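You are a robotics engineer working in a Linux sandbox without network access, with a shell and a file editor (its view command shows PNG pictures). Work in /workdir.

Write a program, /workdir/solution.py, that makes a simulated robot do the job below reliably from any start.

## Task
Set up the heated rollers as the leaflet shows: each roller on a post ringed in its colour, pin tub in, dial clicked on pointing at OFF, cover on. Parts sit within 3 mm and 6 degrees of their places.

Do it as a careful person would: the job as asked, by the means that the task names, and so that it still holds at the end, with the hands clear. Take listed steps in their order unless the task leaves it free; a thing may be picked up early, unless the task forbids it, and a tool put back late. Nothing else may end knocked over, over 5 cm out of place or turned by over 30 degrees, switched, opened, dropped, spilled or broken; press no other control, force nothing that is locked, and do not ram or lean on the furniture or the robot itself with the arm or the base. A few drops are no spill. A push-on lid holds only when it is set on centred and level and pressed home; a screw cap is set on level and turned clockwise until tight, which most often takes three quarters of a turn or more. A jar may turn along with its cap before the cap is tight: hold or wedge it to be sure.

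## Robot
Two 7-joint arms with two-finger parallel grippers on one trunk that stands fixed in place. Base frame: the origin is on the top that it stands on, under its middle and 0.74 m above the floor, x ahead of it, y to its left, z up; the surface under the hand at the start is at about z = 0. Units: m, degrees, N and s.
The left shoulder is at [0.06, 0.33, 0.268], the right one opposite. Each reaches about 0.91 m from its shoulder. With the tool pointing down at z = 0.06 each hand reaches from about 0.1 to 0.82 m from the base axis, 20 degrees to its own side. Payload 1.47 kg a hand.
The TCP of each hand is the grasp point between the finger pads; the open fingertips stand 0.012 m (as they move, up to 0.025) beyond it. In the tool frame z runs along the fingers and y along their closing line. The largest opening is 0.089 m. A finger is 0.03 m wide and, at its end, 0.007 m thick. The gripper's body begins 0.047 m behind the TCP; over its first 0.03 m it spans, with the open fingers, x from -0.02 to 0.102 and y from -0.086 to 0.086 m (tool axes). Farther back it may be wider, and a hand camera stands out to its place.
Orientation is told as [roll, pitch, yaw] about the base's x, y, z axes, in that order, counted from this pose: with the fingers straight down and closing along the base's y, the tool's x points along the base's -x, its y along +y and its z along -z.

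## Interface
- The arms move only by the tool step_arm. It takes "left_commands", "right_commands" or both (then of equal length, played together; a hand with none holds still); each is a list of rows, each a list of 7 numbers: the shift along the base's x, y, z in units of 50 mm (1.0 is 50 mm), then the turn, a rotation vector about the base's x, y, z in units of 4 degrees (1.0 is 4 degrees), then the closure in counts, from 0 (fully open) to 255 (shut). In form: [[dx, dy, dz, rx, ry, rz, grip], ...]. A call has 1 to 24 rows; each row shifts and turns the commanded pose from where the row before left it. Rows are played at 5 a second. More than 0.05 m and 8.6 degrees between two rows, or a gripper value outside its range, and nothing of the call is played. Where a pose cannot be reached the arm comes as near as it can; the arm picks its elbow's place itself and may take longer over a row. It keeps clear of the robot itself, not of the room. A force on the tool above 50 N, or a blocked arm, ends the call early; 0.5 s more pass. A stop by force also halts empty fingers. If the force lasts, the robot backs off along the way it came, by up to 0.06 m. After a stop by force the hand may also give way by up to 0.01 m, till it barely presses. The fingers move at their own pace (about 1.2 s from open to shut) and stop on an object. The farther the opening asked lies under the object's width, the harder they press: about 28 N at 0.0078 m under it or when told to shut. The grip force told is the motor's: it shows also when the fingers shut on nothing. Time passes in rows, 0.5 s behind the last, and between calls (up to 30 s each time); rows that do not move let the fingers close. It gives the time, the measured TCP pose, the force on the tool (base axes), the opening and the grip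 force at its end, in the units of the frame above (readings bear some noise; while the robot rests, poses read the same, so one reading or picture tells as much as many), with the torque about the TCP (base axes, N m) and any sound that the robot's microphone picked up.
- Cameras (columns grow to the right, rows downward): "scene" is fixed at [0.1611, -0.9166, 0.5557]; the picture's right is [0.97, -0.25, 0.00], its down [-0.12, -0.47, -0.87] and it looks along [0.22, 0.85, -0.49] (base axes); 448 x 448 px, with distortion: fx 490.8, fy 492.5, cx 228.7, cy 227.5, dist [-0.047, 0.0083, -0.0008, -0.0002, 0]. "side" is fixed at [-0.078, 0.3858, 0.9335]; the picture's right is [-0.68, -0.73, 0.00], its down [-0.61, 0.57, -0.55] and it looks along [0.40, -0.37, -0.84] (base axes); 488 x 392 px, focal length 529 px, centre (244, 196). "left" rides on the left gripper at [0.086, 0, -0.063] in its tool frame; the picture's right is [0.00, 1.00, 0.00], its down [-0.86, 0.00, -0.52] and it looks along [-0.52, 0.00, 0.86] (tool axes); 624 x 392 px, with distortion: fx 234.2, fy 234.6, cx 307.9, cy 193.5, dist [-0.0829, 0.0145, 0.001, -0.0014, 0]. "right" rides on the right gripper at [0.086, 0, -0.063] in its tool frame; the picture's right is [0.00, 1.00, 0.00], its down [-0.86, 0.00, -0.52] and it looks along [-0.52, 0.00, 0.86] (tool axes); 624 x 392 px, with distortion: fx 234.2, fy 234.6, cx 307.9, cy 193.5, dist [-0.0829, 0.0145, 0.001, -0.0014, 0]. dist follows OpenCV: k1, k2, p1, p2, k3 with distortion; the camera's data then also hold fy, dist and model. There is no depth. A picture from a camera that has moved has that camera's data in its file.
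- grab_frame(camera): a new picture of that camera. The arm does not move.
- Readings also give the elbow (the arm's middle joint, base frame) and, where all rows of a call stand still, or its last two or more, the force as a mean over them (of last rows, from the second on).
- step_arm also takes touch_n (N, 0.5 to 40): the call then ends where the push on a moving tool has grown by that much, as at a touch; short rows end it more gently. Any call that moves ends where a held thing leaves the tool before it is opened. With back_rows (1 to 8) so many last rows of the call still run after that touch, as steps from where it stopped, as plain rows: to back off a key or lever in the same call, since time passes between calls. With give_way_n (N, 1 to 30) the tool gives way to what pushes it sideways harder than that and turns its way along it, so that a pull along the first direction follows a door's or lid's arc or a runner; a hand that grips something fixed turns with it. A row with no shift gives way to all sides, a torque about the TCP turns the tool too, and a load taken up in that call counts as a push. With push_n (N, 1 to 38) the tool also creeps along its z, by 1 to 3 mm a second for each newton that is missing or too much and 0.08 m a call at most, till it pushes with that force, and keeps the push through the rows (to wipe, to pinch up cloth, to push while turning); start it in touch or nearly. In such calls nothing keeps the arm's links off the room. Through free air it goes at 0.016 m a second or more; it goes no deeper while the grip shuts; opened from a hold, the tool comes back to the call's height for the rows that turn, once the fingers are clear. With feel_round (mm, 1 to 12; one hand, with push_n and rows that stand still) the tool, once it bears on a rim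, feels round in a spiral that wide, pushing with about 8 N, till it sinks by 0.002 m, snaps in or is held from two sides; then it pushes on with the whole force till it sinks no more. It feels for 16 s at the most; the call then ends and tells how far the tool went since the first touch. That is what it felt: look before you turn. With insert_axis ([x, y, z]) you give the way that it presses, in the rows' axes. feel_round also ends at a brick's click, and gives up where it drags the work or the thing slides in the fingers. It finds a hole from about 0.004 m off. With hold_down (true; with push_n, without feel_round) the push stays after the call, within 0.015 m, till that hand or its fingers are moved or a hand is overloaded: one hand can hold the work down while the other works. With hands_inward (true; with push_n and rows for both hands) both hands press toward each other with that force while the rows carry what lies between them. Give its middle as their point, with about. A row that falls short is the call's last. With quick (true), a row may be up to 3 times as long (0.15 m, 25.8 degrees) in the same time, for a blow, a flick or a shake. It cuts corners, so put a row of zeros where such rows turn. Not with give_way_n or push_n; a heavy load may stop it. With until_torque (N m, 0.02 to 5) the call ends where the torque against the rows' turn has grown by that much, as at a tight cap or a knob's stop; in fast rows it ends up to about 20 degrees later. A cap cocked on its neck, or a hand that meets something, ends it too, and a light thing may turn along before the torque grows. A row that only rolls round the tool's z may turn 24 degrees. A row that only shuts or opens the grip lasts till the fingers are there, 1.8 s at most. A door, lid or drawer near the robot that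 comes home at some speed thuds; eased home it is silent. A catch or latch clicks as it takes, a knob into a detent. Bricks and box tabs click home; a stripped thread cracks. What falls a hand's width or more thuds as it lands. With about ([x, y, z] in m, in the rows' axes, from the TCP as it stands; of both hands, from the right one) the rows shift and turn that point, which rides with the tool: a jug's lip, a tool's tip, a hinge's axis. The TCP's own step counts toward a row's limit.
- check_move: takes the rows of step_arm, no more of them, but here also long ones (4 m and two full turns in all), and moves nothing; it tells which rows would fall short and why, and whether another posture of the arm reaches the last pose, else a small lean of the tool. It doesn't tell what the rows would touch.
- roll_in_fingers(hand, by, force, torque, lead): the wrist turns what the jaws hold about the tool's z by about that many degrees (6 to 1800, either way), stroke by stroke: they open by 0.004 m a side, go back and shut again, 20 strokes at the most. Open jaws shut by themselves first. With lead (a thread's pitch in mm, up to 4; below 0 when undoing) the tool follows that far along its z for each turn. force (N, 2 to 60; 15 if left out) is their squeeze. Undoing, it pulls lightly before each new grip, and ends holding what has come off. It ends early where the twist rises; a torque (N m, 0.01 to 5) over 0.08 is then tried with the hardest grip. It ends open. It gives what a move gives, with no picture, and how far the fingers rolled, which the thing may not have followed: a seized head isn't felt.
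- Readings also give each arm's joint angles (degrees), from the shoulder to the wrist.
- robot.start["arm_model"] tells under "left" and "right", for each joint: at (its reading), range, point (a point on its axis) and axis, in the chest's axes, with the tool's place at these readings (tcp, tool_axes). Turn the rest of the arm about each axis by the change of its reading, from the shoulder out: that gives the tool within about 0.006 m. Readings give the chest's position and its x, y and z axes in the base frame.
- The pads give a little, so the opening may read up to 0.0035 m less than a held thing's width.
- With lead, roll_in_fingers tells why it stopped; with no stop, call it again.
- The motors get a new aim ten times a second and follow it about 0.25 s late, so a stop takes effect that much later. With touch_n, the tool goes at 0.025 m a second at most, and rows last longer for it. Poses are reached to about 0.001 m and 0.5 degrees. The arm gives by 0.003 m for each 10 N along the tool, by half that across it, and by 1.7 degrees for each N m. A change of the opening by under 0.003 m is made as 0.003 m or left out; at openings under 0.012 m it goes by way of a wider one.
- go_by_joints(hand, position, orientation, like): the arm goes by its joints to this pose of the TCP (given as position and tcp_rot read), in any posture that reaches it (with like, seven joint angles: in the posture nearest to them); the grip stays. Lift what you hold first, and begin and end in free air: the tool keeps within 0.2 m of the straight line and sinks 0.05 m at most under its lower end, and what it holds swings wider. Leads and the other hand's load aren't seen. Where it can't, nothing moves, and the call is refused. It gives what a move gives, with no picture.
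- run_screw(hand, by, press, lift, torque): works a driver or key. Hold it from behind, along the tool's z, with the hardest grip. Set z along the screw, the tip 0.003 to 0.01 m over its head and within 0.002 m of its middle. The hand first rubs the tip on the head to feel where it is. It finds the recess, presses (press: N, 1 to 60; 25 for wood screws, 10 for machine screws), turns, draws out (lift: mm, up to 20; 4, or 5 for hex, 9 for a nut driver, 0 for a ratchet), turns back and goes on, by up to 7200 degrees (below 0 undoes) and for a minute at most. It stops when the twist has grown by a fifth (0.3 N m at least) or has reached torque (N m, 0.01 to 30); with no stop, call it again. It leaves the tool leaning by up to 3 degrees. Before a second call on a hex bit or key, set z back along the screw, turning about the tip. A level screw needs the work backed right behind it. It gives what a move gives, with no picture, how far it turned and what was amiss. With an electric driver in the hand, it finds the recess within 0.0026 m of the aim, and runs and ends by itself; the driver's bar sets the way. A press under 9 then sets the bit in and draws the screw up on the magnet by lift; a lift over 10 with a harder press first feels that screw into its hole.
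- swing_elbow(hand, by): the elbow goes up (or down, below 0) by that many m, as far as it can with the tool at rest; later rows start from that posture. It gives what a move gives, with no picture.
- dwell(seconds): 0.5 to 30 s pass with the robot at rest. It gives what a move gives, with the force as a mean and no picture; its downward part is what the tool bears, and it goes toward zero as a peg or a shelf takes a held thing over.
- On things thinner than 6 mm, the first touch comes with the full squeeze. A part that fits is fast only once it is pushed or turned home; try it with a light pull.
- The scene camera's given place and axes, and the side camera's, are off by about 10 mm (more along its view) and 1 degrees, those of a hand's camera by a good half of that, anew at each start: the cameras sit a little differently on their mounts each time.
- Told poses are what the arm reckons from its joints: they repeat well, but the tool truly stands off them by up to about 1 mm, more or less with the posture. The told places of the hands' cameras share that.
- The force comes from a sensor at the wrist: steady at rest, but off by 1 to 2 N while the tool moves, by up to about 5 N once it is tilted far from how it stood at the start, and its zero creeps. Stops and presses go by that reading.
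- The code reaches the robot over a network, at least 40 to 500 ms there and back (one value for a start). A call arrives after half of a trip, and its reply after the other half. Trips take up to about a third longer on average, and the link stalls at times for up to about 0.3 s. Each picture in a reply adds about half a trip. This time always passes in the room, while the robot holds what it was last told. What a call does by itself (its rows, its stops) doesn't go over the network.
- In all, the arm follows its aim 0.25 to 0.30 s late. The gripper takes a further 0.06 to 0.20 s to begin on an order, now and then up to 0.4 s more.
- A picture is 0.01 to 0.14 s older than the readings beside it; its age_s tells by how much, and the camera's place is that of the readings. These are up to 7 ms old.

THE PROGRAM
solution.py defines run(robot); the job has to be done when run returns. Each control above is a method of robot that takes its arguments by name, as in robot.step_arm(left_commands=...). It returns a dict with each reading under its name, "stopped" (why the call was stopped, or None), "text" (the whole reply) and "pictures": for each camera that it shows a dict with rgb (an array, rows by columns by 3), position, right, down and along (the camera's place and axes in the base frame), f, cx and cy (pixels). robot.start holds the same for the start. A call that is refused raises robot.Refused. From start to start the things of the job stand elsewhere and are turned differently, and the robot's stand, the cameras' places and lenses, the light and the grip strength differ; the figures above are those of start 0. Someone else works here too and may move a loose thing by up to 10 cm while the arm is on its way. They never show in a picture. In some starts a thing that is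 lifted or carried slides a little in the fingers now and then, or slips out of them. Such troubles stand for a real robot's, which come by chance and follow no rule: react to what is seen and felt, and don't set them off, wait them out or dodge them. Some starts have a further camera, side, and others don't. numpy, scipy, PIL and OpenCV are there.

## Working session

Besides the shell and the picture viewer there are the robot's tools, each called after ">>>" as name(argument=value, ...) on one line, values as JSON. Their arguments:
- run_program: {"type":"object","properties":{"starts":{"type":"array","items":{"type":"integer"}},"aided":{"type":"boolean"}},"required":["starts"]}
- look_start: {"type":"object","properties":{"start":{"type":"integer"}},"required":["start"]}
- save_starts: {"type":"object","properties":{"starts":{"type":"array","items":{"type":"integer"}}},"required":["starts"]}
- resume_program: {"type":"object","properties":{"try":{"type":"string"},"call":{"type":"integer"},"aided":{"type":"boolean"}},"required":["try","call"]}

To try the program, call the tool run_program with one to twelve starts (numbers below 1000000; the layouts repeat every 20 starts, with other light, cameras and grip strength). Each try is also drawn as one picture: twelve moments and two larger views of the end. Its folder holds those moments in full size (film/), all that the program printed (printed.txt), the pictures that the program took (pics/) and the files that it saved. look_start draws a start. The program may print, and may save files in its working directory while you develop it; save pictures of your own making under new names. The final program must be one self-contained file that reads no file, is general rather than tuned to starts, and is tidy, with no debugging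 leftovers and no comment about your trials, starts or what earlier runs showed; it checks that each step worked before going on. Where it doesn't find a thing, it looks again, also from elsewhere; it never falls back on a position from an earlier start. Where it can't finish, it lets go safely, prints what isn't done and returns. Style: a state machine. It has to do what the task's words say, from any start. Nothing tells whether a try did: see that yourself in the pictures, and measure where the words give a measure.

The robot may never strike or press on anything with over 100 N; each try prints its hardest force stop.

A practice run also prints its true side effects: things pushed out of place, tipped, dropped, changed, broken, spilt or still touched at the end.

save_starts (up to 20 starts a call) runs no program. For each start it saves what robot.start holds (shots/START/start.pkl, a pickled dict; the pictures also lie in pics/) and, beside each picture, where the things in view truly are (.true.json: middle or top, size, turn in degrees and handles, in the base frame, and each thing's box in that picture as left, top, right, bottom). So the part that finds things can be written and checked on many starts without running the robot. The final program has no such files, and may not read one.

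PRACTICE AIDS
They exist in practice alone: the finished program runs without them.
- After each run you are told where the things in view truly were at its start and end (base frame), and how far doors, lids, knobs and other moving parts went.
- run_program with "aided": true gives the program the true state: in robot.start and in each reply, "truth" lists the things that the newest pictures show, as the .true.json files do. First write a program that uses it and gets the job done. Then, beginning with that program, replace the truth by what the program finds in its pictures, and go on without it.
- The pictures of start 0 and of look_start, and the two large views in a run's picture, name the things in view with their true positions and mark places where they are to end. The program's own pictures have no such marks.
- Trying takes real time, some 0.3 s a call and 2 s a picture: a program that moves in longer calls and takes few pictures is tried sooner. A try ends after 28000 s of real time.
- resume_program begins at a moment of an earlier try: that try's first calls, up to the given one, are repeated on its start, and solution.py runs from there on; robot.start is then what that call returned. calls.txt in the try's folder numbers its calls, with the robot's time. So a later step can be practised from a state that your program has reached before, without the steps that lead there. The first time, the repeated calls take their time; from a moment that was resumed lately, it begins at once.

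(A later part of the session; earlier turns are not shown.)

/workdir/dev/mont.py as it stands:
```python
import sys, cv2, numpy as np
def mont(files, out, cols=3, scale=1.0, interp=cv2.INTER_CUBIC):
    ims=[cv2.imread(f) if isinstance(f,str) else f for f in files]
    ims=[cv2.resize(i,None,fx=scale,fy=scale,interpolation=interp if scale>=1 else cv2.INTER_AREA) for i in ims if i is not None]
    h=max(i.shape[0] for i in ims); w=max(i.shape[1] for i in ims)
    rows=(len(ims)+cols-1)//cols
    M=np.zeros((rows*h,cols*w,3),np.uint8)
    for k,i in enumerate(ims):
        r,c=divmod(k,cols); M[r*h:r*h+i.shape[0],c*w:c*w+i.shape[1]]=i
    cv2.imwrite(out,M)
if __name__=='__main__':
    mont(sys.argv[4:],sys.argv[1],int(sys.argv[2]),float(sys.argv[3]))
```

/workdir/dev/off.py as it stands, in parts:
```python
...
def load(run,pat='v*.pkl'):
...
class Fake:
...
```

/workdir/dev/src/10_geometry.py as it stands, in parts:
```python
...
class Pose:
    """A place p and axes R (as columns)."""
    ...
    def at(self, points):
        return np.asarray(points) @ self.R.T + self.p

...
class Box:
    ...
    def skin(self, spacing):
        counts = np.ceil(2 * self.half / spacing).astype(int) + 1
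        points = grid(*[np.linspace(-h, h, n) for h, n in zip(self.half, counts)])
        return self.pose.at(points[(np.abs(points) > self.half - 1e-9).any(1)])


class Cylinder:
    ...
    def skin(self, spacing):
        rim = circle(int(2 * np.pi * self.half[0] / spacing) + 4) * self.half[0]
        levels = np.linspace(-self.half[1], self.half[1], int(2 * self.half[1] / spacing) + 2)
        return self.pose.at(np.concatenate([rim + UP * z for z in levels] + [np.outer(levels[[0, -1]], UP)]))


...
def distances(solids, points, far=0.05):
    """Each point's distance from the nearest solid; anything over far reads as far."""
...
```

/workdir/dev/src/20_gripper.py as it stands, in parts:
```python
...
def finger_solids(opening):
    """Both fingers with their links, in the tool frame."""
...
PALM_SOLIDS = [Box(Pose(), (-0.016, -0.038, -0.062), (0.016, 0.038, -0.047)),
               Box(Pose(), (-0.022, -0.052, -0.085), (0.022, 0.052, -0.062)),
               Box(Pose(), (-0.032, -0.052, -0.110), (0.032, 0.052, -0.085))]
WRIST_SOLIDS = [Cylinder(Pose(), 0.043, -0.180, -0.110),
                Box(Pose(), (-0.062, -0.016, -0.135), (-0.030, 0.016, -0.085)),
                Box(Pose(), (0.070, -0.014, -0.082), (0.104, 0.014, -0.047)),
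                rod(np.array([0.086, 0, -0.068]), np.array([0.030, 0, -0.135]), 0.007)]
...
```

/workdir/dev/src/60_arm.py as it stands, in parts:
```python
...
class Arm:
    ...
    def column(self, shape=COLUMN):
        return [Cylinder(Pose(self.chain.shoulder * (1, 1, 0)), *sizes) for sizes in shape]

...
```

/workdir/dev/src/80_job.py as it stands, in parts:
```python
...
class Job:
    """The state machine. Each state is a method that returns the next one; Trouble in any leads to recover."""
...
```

```bash
cd /workdir/dev; cat debug.py off.py why.py probe_or.py lg ed.py t23.py; ls ../runs; ls ../shots | head -30
```

```text
import pickle, time, sys, traceback
_log=open('log.txt','w'); _n=[0]; _clock=[0.0]
np.set_printoptions(precision=4,suppress=True,linewidth=200)
def log(*a):
    print('[%.0f]'%_clock[0],*a,file=_log,flush=True)
STATES=[n for n in list(vars(Job))[list(vars(Job)).index('clear_table_top'):] if not n.startswith('__') and n not in('let_go','finish')]
_look=Arm.look
def look(self,*a,**k):
    v=_look(self,*a,**k); _n[0]+=1
    pic=dict(rgb=v.rgb,position=v.told.p,right=v.told.R[:,0],down=v.told.R[:,1],along=v.told.R[:,2],f=v.focal[0],fy=v.focal[1],cx=v.centre[0],cy=v.centre[1],dist=v.dist)
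    pickle.dump(dict(pic=pic,side=self.side,tool=(v.tool.p,v.tool.R),opening=v.opening,posture=self.posture,correction=v.camera.correction),open('w%03d.pkl'%_n[0],'wb'))
    log('LOOK',_n[0],self.side,sys._getframe(1).f_code.co_name); return v
Arm.look=look
class Spy:
    def __init__(s,r): s._r=r; s.start=r.start; s.Refused=r.Refused
    def __getattr__(s,name):
        f=getattr(s._r,name)
        def call(**k):
            try: r=f(**k)
            except s.Refused as e: log('REFUSED',name,k if name=='go_by_joints' else '',e); raise
            _clock[0]=r.get('clock',_clock[0])
            if 'truth' in r and name=='grab_frame': pickle.dump(r['truth'],open('t%03d.pkl'%(_n[0]+1),'wb'))
            side=k.get('hand') or ('left' if 'left_commands' in k else 'right')
            if name=='check_move':
                if any('short' in x for x in r): log('check',r['text'][:300])
            elif name!='grab_frame':
                rows=k.get(side+'_commands',[]); o={a:b for a,b in k.items() if a not in(side+'_commands','hand','position','orientation','like')}
                extra={a:b for a,b in r.items() if not a.startswith(('left_','right_','chest','head')) and a not in('text','pictures','truth','clock','stopped','stops so far') and 'allow' not in a}
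                if name=='go_by_joints': extra['like_off']=round(float(np.abs(np.array(k['like'])-r[side+'_joint angles']).max()),1)
                if name=='go_by_joints' or np.abs(np.array(rows)[:,:6]).max()>0 or o or extra or rows[0][6]!=getattr(Spy,'g',0):
                    log(' ',name[:4],side[0],len(rows),o or '',r[side+'_position'],r[side+'_tcp_rot'],'F',r[side+'_contact_force'],'w',r[side+'_gripper_width'],np.round(r[side+'_joint angles']).astype(int).tolist() if name=='go_by_joints' else '',r['stopped'] or '',extra or '')
                if rows: Spy.g=rows[0][6]
            return r
        return call
_run=run
def run(robot):
    try: _run(Spy(robot))
    except Exception: log(traceback.format_exc()); raise
def dump(job,name):
    w=job.world; P=lambda p:p and (p.p,p.R); B=lambda b:(P(b.pose),b.half)
    S=lambda p:(_KINDS.index(p.kind),P(p.pose),p.kind.seats.index(p.seat) if p.seat else None,p.sure)
    pl=job.plan
    pickle.dump(dict(heater=P(w.heater),furn=[B(b) for b in w.furnishings],boards=[B(b) for b in w.boards],spots=w.spots,parts=[S(p) for p in w.parts],
      arms=[(a.posture,P(a.pose),a.opening) for a in job.arms],arm=job.arms.index(job.arm),holding=job.holding,
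      plan=pl and dict(part=w.parts.index(pl.part) if pl.part in w.parts else None,arm=job.arms.index(pl.arm),hold=P(pl.hold),tool=P(pl.contact.tool),top=P(pl.contact.top),posture=pl.contact.posture,goal=S(pl.goal))),open(name+'.pkl','wb'))
_k=[0]; _KINDS=list(KINDS)
def _wrap(name):
    f=getattr(Job,name)
    def g(self):
        _k[0]+=1; dump(self,'s%03d'%_k[0]); log('STATE',name,'s%03d'%_k[0]); return f(self)
    g.__name__=name; setattr(Job,name,g)
for _name in STATES: _wrap(_name)
_T=[None]
NAMES={'pink roller':'pink hair','purple roller':'purple hair','teal roller':'teal hair','pin tub':'pin tub','dial':'heat dial','cover':'roller cover'}
def _truth():
    try: return pickle.load(open('t%03d.pkl'%_n[0],'rb'))
    except Exception: return []
_mh=Job.measure_hold
def measure_hold(self):
    before=self.plan.hold; v=_mh(self); k=self.plan.part.kind
    T=[t for t in _truth() if NAMES[k.name] in t['name']]
    if T:
        a,b=[(v.tool@h.inverse()) for h in (before,self.plan.hold)]; ca,cb=a.at(UP*k.height/2),b.at(UP*k.height/2)
        t=min(T,key=lambda t:np.linalg.norm(t['centre']-ca)); ea,eb=(t['centre']-ca)@v.tool.R*1000,(t['centre']-cb)@v.tool.R*1000
        log('TRUEHOLD',k.name[:4],'before',ea.round(1),'after',eb.round(1),'tilt true',t['tilt'],'before %.0f after %.0f'%(a.tilt,b.tilt),'SLIDE' if np.linalg.norm(ea)>2.7 or abs(t['tilt']-a.tilt)>2.5 else '')
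    return v
Job.measure_hold=measure_hold
_fin=Job.finish
def finish(self):
    _fin(self); T=[]
    for c in ('scene','left','right'):
        for t in self.arms[0].robot._r.grab_frame(camera=c).get('truth',[]):
            if t not in T: T.append(t)
    H=[t for t in T if t['name']=='roller heater']
    if not H: return
    h=Pose.flat(*H[0]['centre'][:2],np.radians(H[0]['yaw'])); out=[]
    if np.linalg.norm(h.p-self.world.heater.p)<0.003 and degrees_between(h.R[:,0],self.world.heater.R[:,0])<1: h=Pose(h.p,self.world.heater.R)
    for k in KINDS:
        for seat in k.seats:
            c=(h@seat).at(UP*k.height/2); U=[t for t in T if NAMES[k.name] in t['name']]
            if not U: out.append(k.name+' unseen'); continue
            t=min(U,key=lambda t:np.linalg.norm(t['centre']-c)); d=np.linalg.norm(t['centre']-c)*1000; yaw=(t['yaw']-H[0]['yaw']+180)%360-180
            yaw={DIAL:yaw,COVER:(yaw+90)%180-90}.get(k,0)
            out.append('%s%s %.1f/%d/%d'%('BAD ' if d>3 or t['tilt']>5 or abs(yaw)>5 else '',k.name[:4],d,t['tilt'],yaw))
    log('END',' | '.join(out),'clicked',self.world.dial_clicked,'troubles',self.troubles)
Job.finish=finish
import glob,pickle,sys,os,json,time
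_d=os.path.dirname(os.path.abspath(__file__))
for _f in sorted(glob.glob(_d+'/src/*.py')): exec(compile(open(_f).read(),_f,'exec'),globals())
sys.path.insert(0,_d)
from mont import mont
def robot_solids(A): return [MAST]+[x for a in A for x in a.column()]
Arm.solids=Arm.links
np.set_printoptions(precision=4,suppress=True,linewidth=170)
def load(run,pat='v*.pkl'):
    D=[pickle.load(open(f,'rb')) for f in sorted(glob.glob(run+'/'+pat))]
    cams={}
    for c in('left','right'):
        p=[d['pic'] for d in D if d.get('cam','right')==c]
        if p: cams[c]=Camera(neutral_gain(p[:1]))
    V=[]
    for d in D:
        c=d.get('cam','right'); r=d['read']
        tool=Pose(r[c+'_position'],Rotation.from_euler('xyz',r[c+'_tcp_rot'],degrees=True).as_matrix()@TOOL_DOWN)
        v=View(d['pic'],cams[c],tool,r[c+'_gripper_width']); v.side=c; v.d=d; V.append(v)
    return V
def truth(start):
    T=[]
    for c in('scene','left','right','side'):
        for t in json.load(open(f'/workdir/shots/{start%20}/pics/000_{c}.true.json'))['things']:
            if not any(u['name']==t['name'] and u['centre']==t['centre'] for u in T): T.append(t)
    return T
def draw(v,pts,k=2,im=None,col=(0,255,0)):
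    if im is None: im=cv2.resize(v.rgb[...,::-1],None,fx=k,fy=k,interpolation=cv2.INTER_CUBIC)
    for u in v.project(np.reshape(pts,(-1,3))):
        if np.abs(u).max()<2000: cv2.circle(im,tuple(np.round(((u+0.5)*k-0.5)*16).astype(int).tolist()),14,col,-1,cv2.LINE_AA,4)
    return im
def calibrated(run,start):
    """survey run -> views with calibrated cameras, heater pose"""
    V=load('/workdir/runs/'+run); f=f'/workdir/dev/cal2_{run}.pkl'
    if os.path.exists(f): c=pickle.load(open(f,'rb'))
    else:
        c={}
        for W in (V[:5],V[10:15]):
            fit=calibrate(W[0].camera,W,spot_heater(W[:1]))
            c[W[0].side]=(W[0].camera.correction,fit.pose.p,fit.pose.R)
        pickle.dump(c,open(f,'wb'))
    for v in V: v.camera.correction=c[v.side][0]; v.camera.calibrated=True
    return V,{k:Pose(*x[1:]) for k,x in c.items()},c
def rect(v,frame,lo,hi,z,px=0.0002):
    xs=np.arange(lo[0],hi[0],px); ys=np.arange(hi[1],lo[1],-px)
    X,Y=np.meshgrid(xs,ys); P=frame.at(np.stack([X,Y,np.full_like(X,z)],-1))
    u=v.project(P).astype(np.float32)
    return cv2.remap(v.rgb[...,::-1].copy(),u,None,cv2.INTER_CUBIC)
def crop(v,pts,k=4,pad=15,gain=1.0):
    pts=np.reshape(pts,(-1,3)); u=v.project(pts)
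    im=cv2.resize(np.clip(v.rgb[...,::-1]*gain,0,255).astype(np.uint8),None,fx=k,fy=k,interpolation=cv2.INTER_CUBIC)
    im=draw(v,pts,k,im); lo=np.maximum(0,(u.min(0)-pad)*k).astype(int); hi=np.maximum(lo+4,((u.max(0)+pad)*k)).astype(int)
    im=im[lo[1]:hi[1],lo[0]:hi[0]]
    return im if im.size else np.zeros((4,4,3),np.uint8)
def wire(b,step=0.005):
    P=[]
    for i in range(3):
        for s in grid((-1,1),(-1,1)):
            t=np.linspace(-1,1,int(2*b.half[i]/step)+2); q=np.zeros((len(t),3)); q[:,i]=t; q[:,[(i+1)%3,(i+2)%3]]=s; P.append(q*b.half)
    return b.pose.at(np.concatenate(P))
class Fake:
    class Refused(Exception): pass
    def __init__(s,n): s.start=pickle.load(open(f'/workdir/shots/{n%20}/start.pkl','rb'))
def loadw(run,first=1,last=999,cams=None):
    V=[]; cams={} if cams is None else cams; st=int(run.split('start')[1])%20; r=Fake(st); A={s:Arm(r,s) for s in('left','right')}
    for f in sorted(glob.glob(f'/workdir/runs/{run}/w*.pkl'))[first-1:last]:
        d=pickle.load(open(f,'rb')); c=d['side']
        if c not in cams: cams[c]=Camera(neutral_gain([d['pic']]))
        A[c].posture=d['posture']
        v=View(d['pic'],cams[c],Pose(*d['tool']),d['opening'],robot_solids(A.values())+A[c].solids()[:6]); v.side=c; v.d=d; V.append(v)
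    return V
def surveyed(run):
    """-> views (calibrated), heater pose"""
    if run.startswith('004'):
        V,H,c=calibrated(run,0); st=int(run.split('start')[1]); r=Fake(st); A={s:Arm(r,s) for s in('left','right')}
        for v in V:
            A[v.side].posture=np.radians(v.d['read'][v.side+'_joint angles']); v.links=robot_solids(A.values())+A[v.side].solids()[:6]; v.cache={}
        return V,H['left']
    V=loadw(run,1,18); f=f'/workdir/dev/cal2_{run}.pkl'
    if os.path.exists(f): c=pickle.load(open(f,'rb'))
    else:
        c={}
        for side in('right','left'):
            W=[v for v in V if v.side==side][:5]
            fit=calibrate(W[0].camera,W,spot_heater(W[:1]))
            c[side]=(W[0].camera.correction,fit.pose.p,fit.pose.R); print(run,side,'support',fit.support)
        pickle.dump(c,open(f,'wb'))
    for v in V: v.camera.correction=c[v.side][0]; v.camera.calibrated=True
    return V,Pose(*c['left'][1:])
RUNS=['004_start0','005_start1','004_start2','005_start3','005_start4','004_start5','004_start14']
def log(*a): print(*a)
def loadn(run,n):
    d=pickle.load(open(f'/workdir/runs/{run}/w{int(n):03d}.pkl','rb')); first=[pickle.load(open(f,'rb')) for f in sorted(glob.glob(f'/workdir/runs/{run}/w*.pkl'))[:14]]
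    cam=Camera(neutral_gain([[x for x in first if x['side']==d['side']][0]['pic']])); cam.correction=d['correction']; cam.calibrated=True
    v=View(d['pic'],cam,Pose(*d['tool']),d['opening']); v.side=d['side']; v.d=d; return v
def show_edges(v,pose,outlines,solids=(),reach=3,k=4,pad=15,gain=1.0):
    O=outlines(pose.local(v.eye().p)); pts=pose.at(np.concatenate([o.points for o in O])); e=Edges(v,pose,O,reach,solids)
    im=cv2.resize(np.clip(v.rgb[...,::-1]*gain,0,255).astype(np.uint8),None,fx=k,fy=k,interpolation=cv2.INTER_CUBIC)
    seen=v.sees(pts,solids); draw(v,pts[~seen],k,im,(255,0,0)); draw(v,pts[seen],k,im,(0,255,255))
    m=e.misfit(pose); u=v.project(pose.at(e.points))
    for a,b in zip(u,u-m[:,None]*e.normals): cv2.circle(im,tuple(np.round(((b+0.5)*k-0.5)*16).astype(int).tolist()),28,(0,255,0),-1,cv2.LINE_AA,4)
    u=v.project(pts); lo=np.maximum(0,(u.min(0)-pad)*k).astype(int); hi=((u.max(0)+pad)*k).astype(int)
    return im[lo[1]:hi[1],lo[0]:hi[0]]
def restore(run,n):
    d=pickle.load(open(f'/workdir/runs/{run}/s{int(n):03d}.pkl','rb')); job=Job(Fake(int(run.split('start')[1]))); w=job.world
    P=lambda p:p and Pose(*p); B=lambda b:Box(P(b[0]),-b[1],b[1]); S=lambda s:Part(KINDS[s[0]],P(s[1]),None if s[2] is None else KINDS[s[0]].seats[s[2]],s[3])
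    w.heater,w.furnishings,w.boards,w.spots,w.parts=P(d['heater']),[B(b) for b in d['furn']],[B(b) for b in d['boards']],d['spots'],[S(s) for s in d['parts']]
    for a,(q,p,o) in zip(job.arms,d['arms']): a.posture,a.pose,a.opening=q,P(p),o
    job.arm,job.holding=job.arms[d['arm']],d['holding']; pl=d['plan']
    if pl and pl['part'] is not None: job.plan=Plan(w.parts[pl['part']],job.arms[pl['arm']],P(pl['hold']),Contact(P(pl['tool']),P(pl['top']),pl['posture'],0),S(pl['goal']),0)
    return job
phi=lambda h:np.sign(h.R[2,0]+1e-6)*degrees_between(-h.axis,UP)
def survey_views(run,last=18):
    V=loadw(run,1,last)
    for v in V: v.camera.correction=[x for x in V if x.side==v.side][-1].d['correction']; v.camera.calibrated=True
    return V
from off import *
from collections import Counter
def why(job,part,arms=None,verbose=True):
    P=job.planner(part); k=part.kind
    for arm in arms or job.arms:
        C=Counter(); ok=[]
        for hc,hold in holds(k):
            for roll in k.grips:
                tool=part.pose@ROLLS[roll]@hold
                if abs(tool.R[2,1])>0.42 or tool.axis[2]>0.1: continue
                skin=tool.at(P.skin)
                if distances(P.floor,skin[skin[:,2]<BODY_TOP+0.003]).min(initial=1)<0.0023: C['floor']+=1; continue
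                back=hover_over(tool).p-tool.p; S=np.concatenate([skin+s for s in (0*back,0.4*back,back,back+0.05*UP,back+0.1*UP)])
                g=[distances(x,S,0.012).min() for x in (P.solids,P.robot_parts[arm])]
                if g[1]<=0.002: C['robot']+=1; continue
                if g[0]<=0.002: C['things']+=1; continue
                o,q=arm.chain.postures(tool.p[None],tool.R[None])
                if not len(q): C['noIK']+=1; continue
                c=P.contacts(arm,hold,part.pose,[roll])
                if not c:
                    r=arm.chain.room(q,P.solids+P.robot_parts[arm]+P.floor).max()
                    C['armroom' if r<0.005 else 'follow']+=1; continue
                for x in c.values(): ok.append((round(hc+x.cost,1),round(phi(hold)),roll,round(180-tool.tilt),np.degrees(x.posture).round().astype(int).tolist()))
        print(arm.side,dict(C),len(ok)); 
        for x in sorted(ok)[:4]: print('   ',x)
def near(job): return sorted([p for p in job.world.parts if not p.seat],key=lambda p:min(np.linalg.norm((p.pose.at(UP*p.kind.height/2)-a.chain.shoulder)[:2]) for a in job.arms))
if __name__=='__main__':
    for run,s in (('015_start5',17),('015_start7',41),('015_start2',20)):
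        while True:
            job=restore(run,s)
            if not job.holding: break
            s+=1
        part=near(job)[0]; print(run,part.kind.name,part.pose.at(UP*part.kind.height/2),part.pose.axis); why(job,part)
import pickle,re
def run(robot):
    job=Job(robot); y=robot.start['left_position'][1]
    T=robot.start['truth']; H=[t for t in T if t['name']=='roller heater'][0]
    job.world.place_heater(Pose.flat(*H['centre'][:2],np.radians(H['yaw'])))
    c=(0.125,0.251) if abs(H['yaw']+90)<2 else (0.048,0.244)
    job.clear_table_top()
    for a in job.arms: job.park(a); a.grip(0.040)
    solids=heater_solids(job.world.heater)+[MAST,TABLE]+job.arms[0].column()+job.arms[1].column()
    skin=gripper_skin(40); out=[]; tip=tip_reach(0.032)
    for arm in job.arms:
        for tilt in (15,30,45,60,75,90,-15,-30,-45,-60):
            for az in range(0,360,15):
                for bite in (0.008,0.002):
                    R=turn(UP*np.radians(az))@turn(Y_AXIS*np.radians(tilt))@TOOL_DOWN
                    tool=Pose(np.r_[c,0.058]+R[:,2]*(bite-tip),R); S=tool.at(skin)
                    gap=distances(solids,S).min()
                    if gap<0.003: continue
                    o,q=arm.chain.postures(tool.p[None],tool.R[None])
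                    if not len(q): continue
                    room=arm.chain.room(q,solids)
                    if room.max()<0: continue
                    text=robot.check_move(**{arm.side+'_commands':[arm.row(arm.pose.step_to(tool))]})['text']
                    out.append(dict(side=arm.side,tilt=tilt,az=az,bite=bite,gap=gap,keep=distances(job.stand(arm),S).min(),room=room.max(),q=q[room.argmax()],text=text,p=tool.p,R=tool.R))
    pickle.dump(out,open('oracle.pkl','wb')); print(len(out))
#!/bin/bash
# lg run from to : compact log between times
awk -v a=$2 -v b=$3 '{t=substr($1,2,length($1)-2)+0} /^\[/&&t>=a&&t<=b{print}' /workdir/runs/$1/log.txt | grep -v "${4:-LOOK\|go_b\|seated?}" | sed 's/stopped in row \([0-9]*\) ([a-z ]*): the force on the tool changed.*/TOUCH \1/; s/; the commanded pose.*//' | cut -c1-${W:-170}
def sub(f,a,b):
    s=open('/workdir/dev/src/'+f).read(); assert s.count(a)==1,(f,a,s.count(a)); open('/workdir/dev/src/'+f,'w').write(s.replace(a,b))
from off import *
for s in range(20):
    T=truth(s); H=[t for t in T if t['name']=='roller heater'][0]; out=[]
    n=sum('hair roller' in t['name'] for t in T)
    for t in T:
        if any(w in t['name'] for w in('hair roller','tub','dial')):
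            c=np.array(t['centre']); r=min(np.hypot(c[0]-.06,c[1]-y) for y in(.33,-.33))
            if r<0.19: out.append('%s r%.3f %s t%d y%d'%(t['name'][:4],r,c[:2],t['tilt'],t['yaw']))
    print(s,n,'H',H['centre'][:2],H['yaw'],' | '.join(out))
002_start0
003_start0
004_start0
004_start14
004_start2
004_start5
005_start1
005_start3
005_start4
006_start17
007_start17
008_start13
008_start16
008_start17
009_start17
010_start13
010_start16
010_start17
011_start17
012_start0
012_start13
012_start17
013_start13
014_start17
015_start1
015_start2
015_start3
015_start4
015_start5
015_start7
016_start16
016_start7
0
1
10
11
12
13
14
15
16
17
18
19
2
3
4
5
6
7
8
9
```

```bash
cd /workdir/dev; OMP_NUM_THREADS=1 python t23.py; python - <<'E'
import pickle,re,numpy as np
from collections import Counter
for r in ('016_start7','016_start16'):
    D=pickle.load(open(f'/workdir/runs/{r}/oracle.pkl','rb')); print(r,len(D))
    C=Counter(re.sub(r'[-\d.]+','#',d['text'])[:420] for d in D)
    for k,v in C.most_common(12): print(v,k)
E
```

```text
0 11 H [0.275, -0.077] -144.0 purp r0.179 [0.234 0.287] t0 y-10 | pin  r0.185 [ 0.245 -0.331] t0 y-90
1 11 H [0.343, -0.087] -87.0 pin  r0.185 [ 0.245 -0.331] t0 y-90
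2 11 H [0.283, -0.063] 167.0 pink r0.144 [0.188 0.397] t90 y72 | pin  r0.180 [ 0.233 -0.279] t0 y-97
3 11 H [0.262, -0.154] -4.0 pink r0.141 [0.178 0.252] t89 y-91
4 11 H [0.275, -0.138] 0.0 pink r0.138 [0.189 0.281] t90 y-84
5 11 H [0.282, -0.145] -7.0 pink r0.131 [0.191 0.33 ] t89 y69
6 11 H [0.326, -0.076] 79.0 pin  r0.185 [ 0.245 -0.331] t0 y-90
7 11 H [0.256, 0.04] -90.0 purp r0.102 [0.125 0.251] t0 y-55
8 11 H [0.338, -0.185] -88.0 purp r0.187 [0.191 0.197] t89 y90
9 11 H [0.297, -0.096] -165.0 purp r0.169 [0.168 0.2  ] t0 y-18 | pin  r0.185 [ 0.245 -0.331] t0 y-90
10 11 H [0.29, -0.125] -90.0 pink r0.177 [0.237 0.318] t0 y-66 | pin  r0.138 [ 0.194 -0.365] t0 y-3
11 11 H [0.295, -0.092] -14.0 purp r0.129 [0.183 0.291] t89 y88
12 11 H [0.34, -0.128] -95.0 
13 11 H [0.282, -0.067] 3.0 pink r0.181 [0.238 0.365] t0 y-143 | pin  r0.179 [ 0.236 -0.363] t0 y171
14 11 H [0.236, -0.073] -95.0 pink r0.149 [0.208 0.35 ] t0 y-90 | purp r0.155 [0.208 0.284] t0 y-90 | purp r0.184 [0.104 0.151] t0 y-166 | pin  r0.125 [ 0.173 -0.383] t0 y129 | heat r0.167 [ 0.17  -0.456] t0 y-101
15 11 H [0.299, -0.071] -177.0 pin  r0.163 [ 0.223 -0.318] t0 y-47
16 11 H [0.296, 0.022] -83.0 purp r0.158 [0.208 0.384] t0 y-90 | purp r0.087 [0.048 0.244] t0 y50 | pin  r0.167 [ 0.195 -0.231] t0 y-90 | heat r0.134 [ 0.172 -0.404] t0 y149
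17 11 H [0.285, 0.018] -96.0 purp r0.170 [0.227 0.298] t0 y35
18 11 H [0.278, 0.033] 158.0 purp r0.135 [0.187 0.284] t89 y-84 | heat r0.182 [ 0.232 -0.271] t0 y164
19 11 H [0.386, 0.026] 92.0 heat r0.187 [ 0.247 -0.343] t0 y-43
016_start7 154
57 left hand would fall short: row # (row #: the arm would meet the robot's body; short by # m and # degrees; no clear posture reaches the last pose from here)
29 right hand would fall short: row # (row #: the arm would meet the robot's body; short by # m and # degrees; no clear posture reaches the last pose from here)
21 right hand would fall short: row # (row #: the arm would meet the other arm; short by # m and # degrees; no clear posture reaches the last pose from here)
14 left hand would fall short: row # (row #: the arm would meet the robot's body; short by # m and # degrees; another posture of the arm reaches the last pose)
13 every row is in reach
6 left hand would fall short: row # (row #: the arm would meet the robot's body; short by # m and # degrees; no clear posture reaches the last pose from here; it does with the tool turned by [#, #, #] degrees about the base axes)
5 right hand would fall short: row # (row #: the arm would meet the other arm; short by # m and # degrees; no clear posture reaches the last pose from here; it does with the tool turned by [#, #, #] degrees about the base axes)
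3 right hand would fall short: row # (row #: the arm would meet the robot's body; short by # m and # degrees; no clear posture reaches the last pose from here; it does with the tool turned by [#, #, #] degrees about the base axes)
3 left hand would fall short: row # (row #: joint #, # at its end (# is at the shoulder); short by # m and # degrees; no clear posture reaches the last pose from here; it does with the tool turned by [#, #, #] degrees about the base axes)
3 left hand would fall short: row # (row #: joint #, # at its end (# is at the shoulder); short by # m and # degrees; no clear posture reaches the last pose from here)
016_start16 128
51 left hand would fall short: row # (row #: the arm would meet the robot's body; short by # m and # degrees; no clear posture reaches the last pose from here)
50 right hand would fall short: row # (row #: the arm would meet the robot's body; short by # m and # degrees; no clear posture reaches the last pose from here)
9 left hand would fall short: row # (row #: the arm would meet the robot's body; short by # m and # degrees; no clear posture reaches the last pose from here; it does with the tool turned by [#, #, #] degrees about the base axes)
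6 right hand would fall short: row # (row #: the arm would meet the robot's body; short by # m and # degrees; no clear posture reaches the last pose from here; it does with the tool turned by [#, #, #] degrees about the base axes)
5 right hand would fall short: row # (row #: the arm would meet the other arm; short by # m and # degrees; no clear posture reaches the last pose from here)
3 left hand would fall short: row # (row #: the arm would meet the robot's body; short by # m and # degrees; another posture of the arm reaches the last pose)
2 every row is in reach
1 right hand would fall short: row # (row #: the arm would meet the robot's body; short by # m and # degrees; another posture of the arm reaches the last pose)
1 left hand would fall short: row # (row #: joint #, # at its end (# is at the shoulder); short by # m and # degrees; no clear posture reaches the last pose from here)
```

```bash
cd /workdir/dev; python - <<'E'
import pickle,re,numpy as np
np.set_printoptions(precision=3,suppress=True,linewidth=200)
for r in ('016_start7','016_start16'):
    D=pickle.load(open(f'/workdir/runs/{r}/oracle.pkl','rb')); print(r,len(D))
    for d in D:
        t=d['text']; ok='every row' in t or 'another posture' in t
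        lean=re.findall(r'turned by (\[.*?\])',t)
        if d['bite']==0.008 and (ok or lean) or ok and d['bite']==0.002 and r=='016_start16':
            print(d['side'][0],d['tilt'],d['az'],d['bite'],'gap %.3f keep %.3f room %.3f'%(d['gap'],d['keep'],d['room']),'OK' if ok else lean[0],'straight' if 'every' in t else '',np.degrees(d['q']).round().astype(int))
    print('not ok with keep>0:')
    for d in D:
        t=d['text']; ok='every row' in t or 'another posture' in t
        if not ok and d['keep']>0 and d['bite']==0.008: print(d['side'][0],d['tilt'],d['az'],'gap %.3f keep %.3f room %.3f'%(d['gap'],d['keep'],d['room']),t[35:75],np.degrees(d['q']).round().astype(int))
E
```

```text
016_start7 154
r 30 270 0.008 gap 0.005 keep -0.026 room 0.052 [0.0, 13.0, 8.0]  [ 47  29  30 124 -61   5  40]
r 45 270 0.008 gap 0.016 keep -0.031 room 0.026 OK straight [  50   30   30  115 -165    5  146]
r 45 285 0.008 gap 0.005 keep -0.031 room 0.043 OK straight [  14   56   60  119 -119    9   58]
r 45 330 0.008 gap 0.007 keep -0.031 room 0.059 OK straight [ 39  75  60  61 166 -56 100]
r 45 345 0.008 gap 0.007 keep -0.031 room 0.046 [20.0, -5.0, -21.0]  [ 21  60  60  99  -6  49 -95]
r -15 90 0.008 gap 0.003 keep -0.050 room 0.035 [0.0, 29.0, 8.0]  [  29   45   60  112  -59   40 -149]
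r -15 105 0.008 gap 0.004 keep -0.050 room 0.040 [8.0, 13.0, 3.0]  [ 53  29  30 115 -16  27 167]
r -15 150 0.008 gap 0.004 keep -0.050 room 0.041 [25.0, -15.0, -8.0]  [ 52  33  30 106  -2  40 109]
r -30 90 0.008 gap 0.022 keep -0.029 room 0.052 [-11.0, 9.0, 5.0]  [  47   29   30  124  -61    5 -140]
r -30 105 0.008 gap 0.011 keep -0.027 room 0.042 OK straight [  19   47   60  121  -74   20 -156]
r -30 150 0.008 gap 0.007 keep -0.026 room 0.055 [11.0, -7.0, -7.0]  [ 47  71  60  58 150 -61 -64]
r -45 90 0.008 gap 0.014 keep -0.025 room 0.026 OK straight [  50   30   30  115 -166    5  -34]
l 30 270 0.008 gap 0.005 keep -0.011 room 0.031 [0.0, 13.0, 7.0]  [ 121  -55  -60  172  -44   88 -160]
l 45 270 0.008 gap 0.016 keep -0.009 room 0.026 OK  [ 47 -13  30 164  -5  71 167]
l 45 285 0.008 gap 0.005 keep -0.004 room 0.054 OK  [ 10 -19  60 162   7  72 162]
l 45 330 0.008 gap 0.007 keep -0.002 room 0.064 OK  [  94  -18  -60  162   -8   73 -163]
l 45 345 0.008 gap 0.007 keep -0.008 room 0.065 [-20.0, 5.0, 21.0]  [  57  -13  -30  164    4   71 -168]
l -15 90 0.008 gap 0.003 keep -0.010 room 0.035 [-21.0, 20.0, 5.0]  [  -1  -19   60  162 -168  -41  136]
l -15 105 0.008 gap 0.004 keep -0.005 room 0.040 OK  [  -6  -15   60  161 -169  -42  147]
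l -15 150 0.008 gap 0.004 keep -0.003 room 0.041 OK  [ 109  -15  -60  160  169  -42 -149]
l -30 90 0.008 gap 0.022 keep -0.010 room 0.031 [-11.0, -9.0, -5.0]  [121 -55 -60 172 -44  88  20]
l -30 105 0.008 gap 0.011 keep -0.005 room 0.038 OK  [  12   19   60  151  159  -52 -162]
l -30 150 0.008 gap 0.007 keep -0.003 room 0.062 OK  [  92   20  -60  151 -159  -52  161]
l -30 165 0.008 gap 0.014 keep -0.009 room 0.064 [12.0, -25.0, -11.0]  [  83   18  -60  152 -157  -52  165]
l -45 90 0.008 gap 0.014 keep -0.009 room 0.026 OK  [104 -13 -30 164 -16  73  -2]
not ok with keep>0:
016_start16 128
r 60 300 0.008 gap 0.010 keep -0.038 room 0.016 [24.0, 1.0, -18.0]  [  53   27   30  127  124   31 -162]
r 75 300 0.008 gap 0.013 keep -0.035 room 0.011 [11.0, 3.0, -10.0]  [ 18  56  60 126 124  28 166]
r 75 300 0.002 gap 0.018 keep -0.030 room 0.009 OK  [  75   29    0  133  130   63 -166]
r -30 90 0.008 gap 0.019 keep -0.031 room 0.007 OK straight [  55   27   30  124  -73    8 -120]
r -30 90 0.002 gap 0.022 keep -0.034 room 0.004 OK straight [  55   25   30  125  -71    7 -121]
r -45 105 0.008 gap 0.014 keep -0.034 room 0.001 [-8.0, -10.0, -7.0]  [  79   29    0  136  -36  -31 -167]
l 45 285 0.008 gap 0.005 keep -0.018 room 0.001 [3.0, -10.0, -11.0]  [ 28 -23  60 164  22  77 168]
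l 60 300 0.008 gap 0.010 keep -0.022 room 0.054 [24.0, 1.0, -18.0]  [   8   11   60  156    2   78 -168]
l 75 300 0.008 gap 0.013 keep -0.019 room 0.011 [11.0, 3.0, -10.0]  [  -1   51   60  145  -20   91 -140]
l 75 300 0.002 gap 0.018 keep -0.014 room 0.009 OK  [  -1   51   60  144  -20   92 -141]
l -30 75 0.008 gap 0.019 keep -0.013 room 0.003 [7.0, 25.0, 15.0]  [126 -39 -30 175 -18  73  12]
l -30 90 0.008 gap 0.019 keep -0.013 room 0.007 OK  [140 -55 -60 173 -36  82  36]
l -30 90 0.002 gap 0.022 keep -0.010 room 0.004 OK  [ 93 -36   0 175   2  71   2]
l -45 105 0.008 gap 0.014 keep -0.018 room 0.001 [3.0, -10.0, -11.0]  [ 83 -13   0 165   6  72   4]
not ok with keep>0:
```

>>> look_start(start=16)

```text
clock: 0.0
left_position: [0.3447, 0.3659, 0.3474]
left_tcp_rot: [0.0, 0.0, 0.0]
left_contact_force: [0.0, 0.0, 0.0]
left_wrist_torque: [0.0, 0.0, 0.0]
left_gripper_width: 0.0888
left_grasp_force: 0.1
left_joint angles: [-45.9, -42.6, 25.0, 129.2, 16.6, 90.7, 153.2]
left_elbow: [-0.0379, 0.1971, 0.5159]
right_position: [0.5495, -0.3303, 0.216]
right_tcp_rot: [0.0, 0.0, 0.0]
right_contact_force: [0.0, 0.0, 0.0]
right_wrist_torque: [0.0, 0.0, 0.0]
right_gripper_width: 0.0888
right_grasp_force: 0.0
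right_joint angles: [104.5, -33.5, -91.1, 111.7, -35.6, 71.4, -154.0]
right_elbow: [0.1508, -0.4741, 0.5121]
chest position: [0.0, 0.0001, 0.2678]
chest axes: [[1.0, 0.0, 0.0], [0.0, 1.0, 0.0], [0.0, 0.0, 1.0]]
pictures: runs/017_start16/pics/000_scene.png, runs/017_start16/pics/000_right.png, runs/017_start16/pics/000_left.png, runs/017_start16/pics/000_side.png
```

View /workdir/runs/017_start16/pics/000_scene.png

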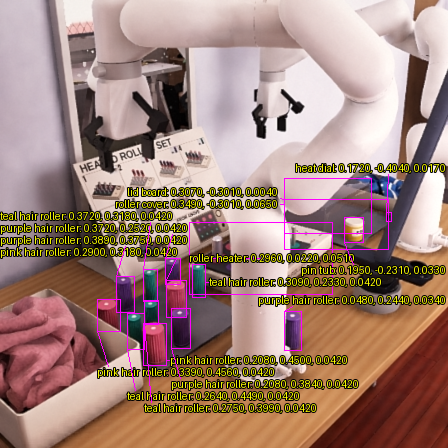

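```bash
cd /workdir/dev; cat sh.py; python sh.py 010_start16 12 13 14 15 16 17
```

```text
from off import *
run=sys.argv[1]; ims=[]
for n in sys.argv[2:]:
    d=pickle.load(open(f'/workdir/runs/{run}/w{int(n):03d}.pkl','rb')); im=d['pic']['rgb'][...,::-1].copy(); cv2.putText(im,n,(5,20),0,0.6,(0,255,0),2); ims.append(im)
while len(ims)%2: ims.append(ims[0]*0)
cv2.imwrite('/workdir/view/a.png',np.vstack([np.hstack(ims[i:i+2]) for i in range(0,len(ims),2)]))
```

```bash
cd /workdir/dev; cat > t24.py <<'E'
from off import *
job=Job(Fake(7)); L=job.arms[1]
col=L.column()
fing=np.concatenate([s.skin(0.004) for s in finger_solids(0.040)]); palm=np.concatenate([s.skin(0.004) for s in PALM_SOLIDS]); W=[s.skin(0.004) for s in WRIST_SOLIDS]
for r in ('016_start7','016_start16'):
    D=pickle.load(open(f'/workdir/runs/{r}/oracle.pkl','rb')); print(r,len(D))
    rows=[]
    for d in D:
        t=d['text']; ok='every row' in t or 'another posture' in t
        T=Pose(d['p'],d['R'])
        if d['side']!='left' : continue
        g=[distances(col,T.at(x),0.2).min()*1000 for x in [fing,palm]+W]
        o=[e for e in D if e['side']=='right' and (e['tilt'],e['az'],e['bite'])==(d['tilt'],d['az'],d['bite'])]
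        ro='-' if not o else 'OK' if 'every row' in o[0]['text'] or 'another posture' in o[0]['text'] else 'no'
        rows.append((min(g),'%4d %4d %.3f'%(d['tilt'],d['az'],d['bite']),'OK' if ok else 'no',ro,np.round(g).astype(int),'room %.3f'%d['room'], 'wristgap %.3f'%(distances(col,T.at([[0,0,-.2],[0,0,-.247]]),0.3).min())))
    for x in sorted(rows,key=lambda x:-x[0])[:45]: print(*x[1:])
E
OMP_NUM_THREADS=1 python t24.py
```

```text
016_start7 154
 -30  150 0.002 OK OK [ 32  61  59  33 142 128] room 0.063 wristgap 0.140
 -30  105 0.002 OK OK [ 30  59  57  32 140 127] room 0.040 wristgap 0.138
 -30  150 0.008 OK no [ 29  61  57  33 139 127] room 0.062 wristgap 0.137
 -30  105 0.008 OK OK [ 27  59  55  32 137 125] room 0.038 wristgap 0.136
 -45   90 0.002 OK OK [ 27  70  85  56 129 151] room 0.024 wristgap 0.175
 -30  165 0.002 no no [ 26  51  53  29 134 122] room 0.065 wristgap 0.133
  75   15 0.002 no - [ 25  69 124 116  50  76] room 0.057 wristgap 0.220
 -30   90 0.002 OK OK [ 25  47  51  28 131 120] room 0.035 wristgap 0.131
 -45  180 0.002 no no [ 24  61  77  51 121 143] room 0.065 wristgap 0.166
  60   15 0.002 no no [ 24  59  96 119  29  50] room 0.048 wristgap 0.185
 -30  165 0.008 no no [ 23  51  51  29 131 120] room 0.064 wristgap 0.130
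 -45   90 0.008 OK OK [ 23  66  82  54 124 146] room 0.026 wristgap 0.171
  75   15 0.008 no - [ 23  64 118 110  47  73] room 0.057 wristgap 0.216
 -45  195 0.002 no no [ 22  46  65  43 108 130] room 0.051 wristgap 0.150
 -30  180 0.002 no no [ 22  38  45  26 123 112] room 0.029 wristgap 0.123
 -30   90 0.008 no no [ 22  47  50  28 129 118] room 0.031 wristgap 0.128
 -30   75 0.002 no no [ 22  34  43  25 119 109] room 0.027 wristgap 0.120
  60   15 0.008 no no [ 21  55  93 114  29  49] room 0.048 wristgap 0.181
 -30  195 0.002 no no [ 21  23  35  22 109  99] room 0.064 wristgap 0.109
 -45  180 0.008 no no [ 21  57  75  50 116 138] room 0.061 wristgap 0.162
  75   30 0.002 no - [ 21  51 103  97  41  65] room 0.059 wristgap 0.201
 -45  195 0.008 no no [ 20  42  63  43 103 125] room 0.051 wristgap 0.146
 -30  180 0.008 no no [ 20  38  44  26 120 111] room 0.025 wristgap 0.120
  60   30 0.002 no - [ 20  43  81 101  26  43] room 0.047 wristgap 0.165
 -30   75 0.008 no no [ 20  34  42  25 117 108] room 0.022 wristgap 0.117
 -30   60 0.002 no no [ 20  20  32  21 104  95] room 0.015 wristgap 0.105
 -30  195 0.008 no no [ 20  24  35  22 106  98] room 0.062 wristgap 0.107
 -45  210 0.002 no - [ 19  28  50  35  92 114] room 0.046 wristgap 0.131
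  75   30 0.008 no - [19 47 98 92 40 62] room 0.059 wristgap 0.197
  60   30 0.008 no - [19 38 79 97 26 42] room 0.048 wristgap 0.161
  45   30 0.002 no - [19 28 50 92 17 30] room 0.061 wristgap 0.131
  45  330 0.008 OK OK [ 30  79  91 140  17  33] room 0.064 wristgap 0.181
  45  330 0.002 OK OK [ 34  83  94 144  17  35] room 0.064 wristgap 0.185
  45   30 0.008 no no [17 25 50 89 17 32] room 0.060 wristgap 0.127
 -45  210 0.008 no no [ 17  25  50  35  87 109] room 0.045 wristgap 0.127
  45  285 0.008 OK OK [ 28  77  89 138  16  33] room 0.054 wristgap 0.180
  45  285 0.002 OK OK [ 32  81  92 142  16  35] room 0.052 wristgap 0.184
  45   15 0.008 no no [ 20  42  63 106  16  32] room 0.058 wristgap 0.146
  45   15 0.002 no no [ 22  46  65 109  16  31] room 0.058 wristgap 0.150
  45  345 0.002 no no [ 28  73  87 135  15  34] room 0.065 wristgap 0.178
  45  345 0.008 no no [ 24  69  84 131  15  33] room 0.065 wristgap 0.174
  45  225 0.002 no - [15 23 46 87 18 30] room 0.002 wristgap 0.126
 -45   45 0.002 no - [ 15  23  46  32  88 110] room 0.002 wristgap 0.126
  45  270 0.002 OK OK [ 27  70  85 133  15  34] room 0.024 wristgap 0.175
  45    0 0.008 no no [ 21  57  75 120  15  32] room 0.058 wristgap 0.162
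016_start16 128
 -30   90 0.002 OK OK [ 22  53  46  23 131 116] room 0.004 wristgap 0.127
 -30   75 0.008 no - [ 19  53  44  23 128 114] room 0.003 wristgap 0.125
 -30   90 0.008 OK OK [ 19  53  44  23 128 114] room 0.007 wristgap 0.124
  75  225 0.002 no - [ 19  83 139 128  52  80] room 0.029 wristgap 0.235
  75  300 0.002 OK OK [ 18  82 138 127  51  80] room 0.009 wristgap 0.234
 -30   60 0.002 no - [ 16  48  43  19 127 113] room 0.014 wristgap 0.124
 -30  105 0.002 no no [ 16  47  43  19 126 113] room 0.026 wristgap 0.124
  60  300 0.002 no no [ 15  71 105 130  23  48] room 0.054 wristgap 0.199
 -45  105 0.008 no no [ 14  63  75  47 119 140] room 0.001 wristgap 0.165
  75  210 0.002 no no [ 13  70 128 117  45  73] room 0.042 wristgap 0.223
  75  225 0.008 no - [ 13  77 134 122  48  76] room 0.029 wristgap 0.230
 -30   60 0.008 no - [ 13  48  41  19 124 111] room 0.016 wristgap 0.121
  75  300 0.008 no no [ 13  76 134 121  47  75] room 0.011 wristgap 0.229
 -30  105 0.008 no no [ 13  47  41  19 123 111] room 0.025 wristgap 0.121
 -45   45 0.002 no no [ 12  58  72  44 117 139] room 0.024 wristgap 0.163
 -45  120 0.002 no no [ 12  57  72  43 117 139] room 0.049 wristgap 0.162
  60  210 0.002 no no [ 10  60  96 120  21  43] room 0.044 wristgap 0.188
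  60  315 0.002 no no [ 10  59  96 119  21  43] room 0.012 wristgap 0.187
 -30   45 0.002 no - [ 10  38  38  15 119 107] room 0.025 wristgap 0.118
  60  300 0.008 no no [ 10  66 102 125  23  45] room 0.054 wristgap 0.194
  75  195 0.002 no no [ 10  56 112 103  37  63] room 0.042 wristgap 0.209
 -30  120 0.002 no no [ 10  37  37  15 118 106] room 0.025 wristgap 0.117
  75  210 0.008 no no [  9  65 122 111  42  69] room 0.042 wristgap 0.219
 -45   45 0.008 no no [  8  54  70  43 112 134] room 0.025 wristgap 0.158
  60  195 0.002 no no [  8  46  84 106  18  37] room 0.047 wristgap 0.173
 -45   30 0.002 no no [  8  46  63  37 108 130] room 0.054 wristgap 0.152
 -45  120 0.008 no no [  8  53  69  42 111 133] room 0.049 wristgap 0.158
 -45  135 0.002 no no [  8  45  62  37 107 129] room 0.053 wristgap 0.151
 -30   45 0.008 no - [  7  38  37  15 116 105] room 0.026 wristgap 0.115
 -30  120 0.008 no no [  7  37  36  15 115 105] room 0.038 wristgap 0.114
  75  195 0.008 no no [  7  50 106  97  35  60] room 0.042 wristgap 0.205
 -45   15 0.002 no no [  7  33  52  31  96 118] room 0.047 wristgap 0.137
 -45  150 0.002 no no [  7  32  51  30  95 117] room 0.047 wristgap 0.136
  60  210 0.008 no no [  7  55  93 115  21  41] room 0.044 wristgap 0.184
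  60  315 0.008 no no [  7  54  93 114  21  41] room 0.013 wristgap 0.183
 -30  135 0.002 no no [  7  25  30  11 107  97] room 0.017 wristgap 0.107
  60  195 0.008 no no [  6  41  82 101  18  36] room 0.048 wristgap 0.169
 -45   30 0.008 no no [  5  42  61  37 102 125] room 0.050 wristgap 0.147
 -30  150 0.002 no no [ 5 12 20  7 94 85] room 0.050 wristgap 0.095
 -45  135 0.008 no no [  5  41  60  37 101 124] room 0.052 wristgap 0.147
  75  180 0.002 no no [ 5 39 93 86 30 53] room 0.060 wristgap 0.192
  45  285 0.008 no no [ 14  63  75 124   5  21] room 0.001 wristgap 0.165
 -45   15 0.008 no no [  5  29  50  31  90 113] room 0.056 wristgap 0.133
  30  315 0.008 no no [ 5 24 29 89  5 14] room 0.060 wristgap 0.105
 -45  150 0.008 no no [  5  28  50  30  89 112] room 0.045 wristgap 0.132
```

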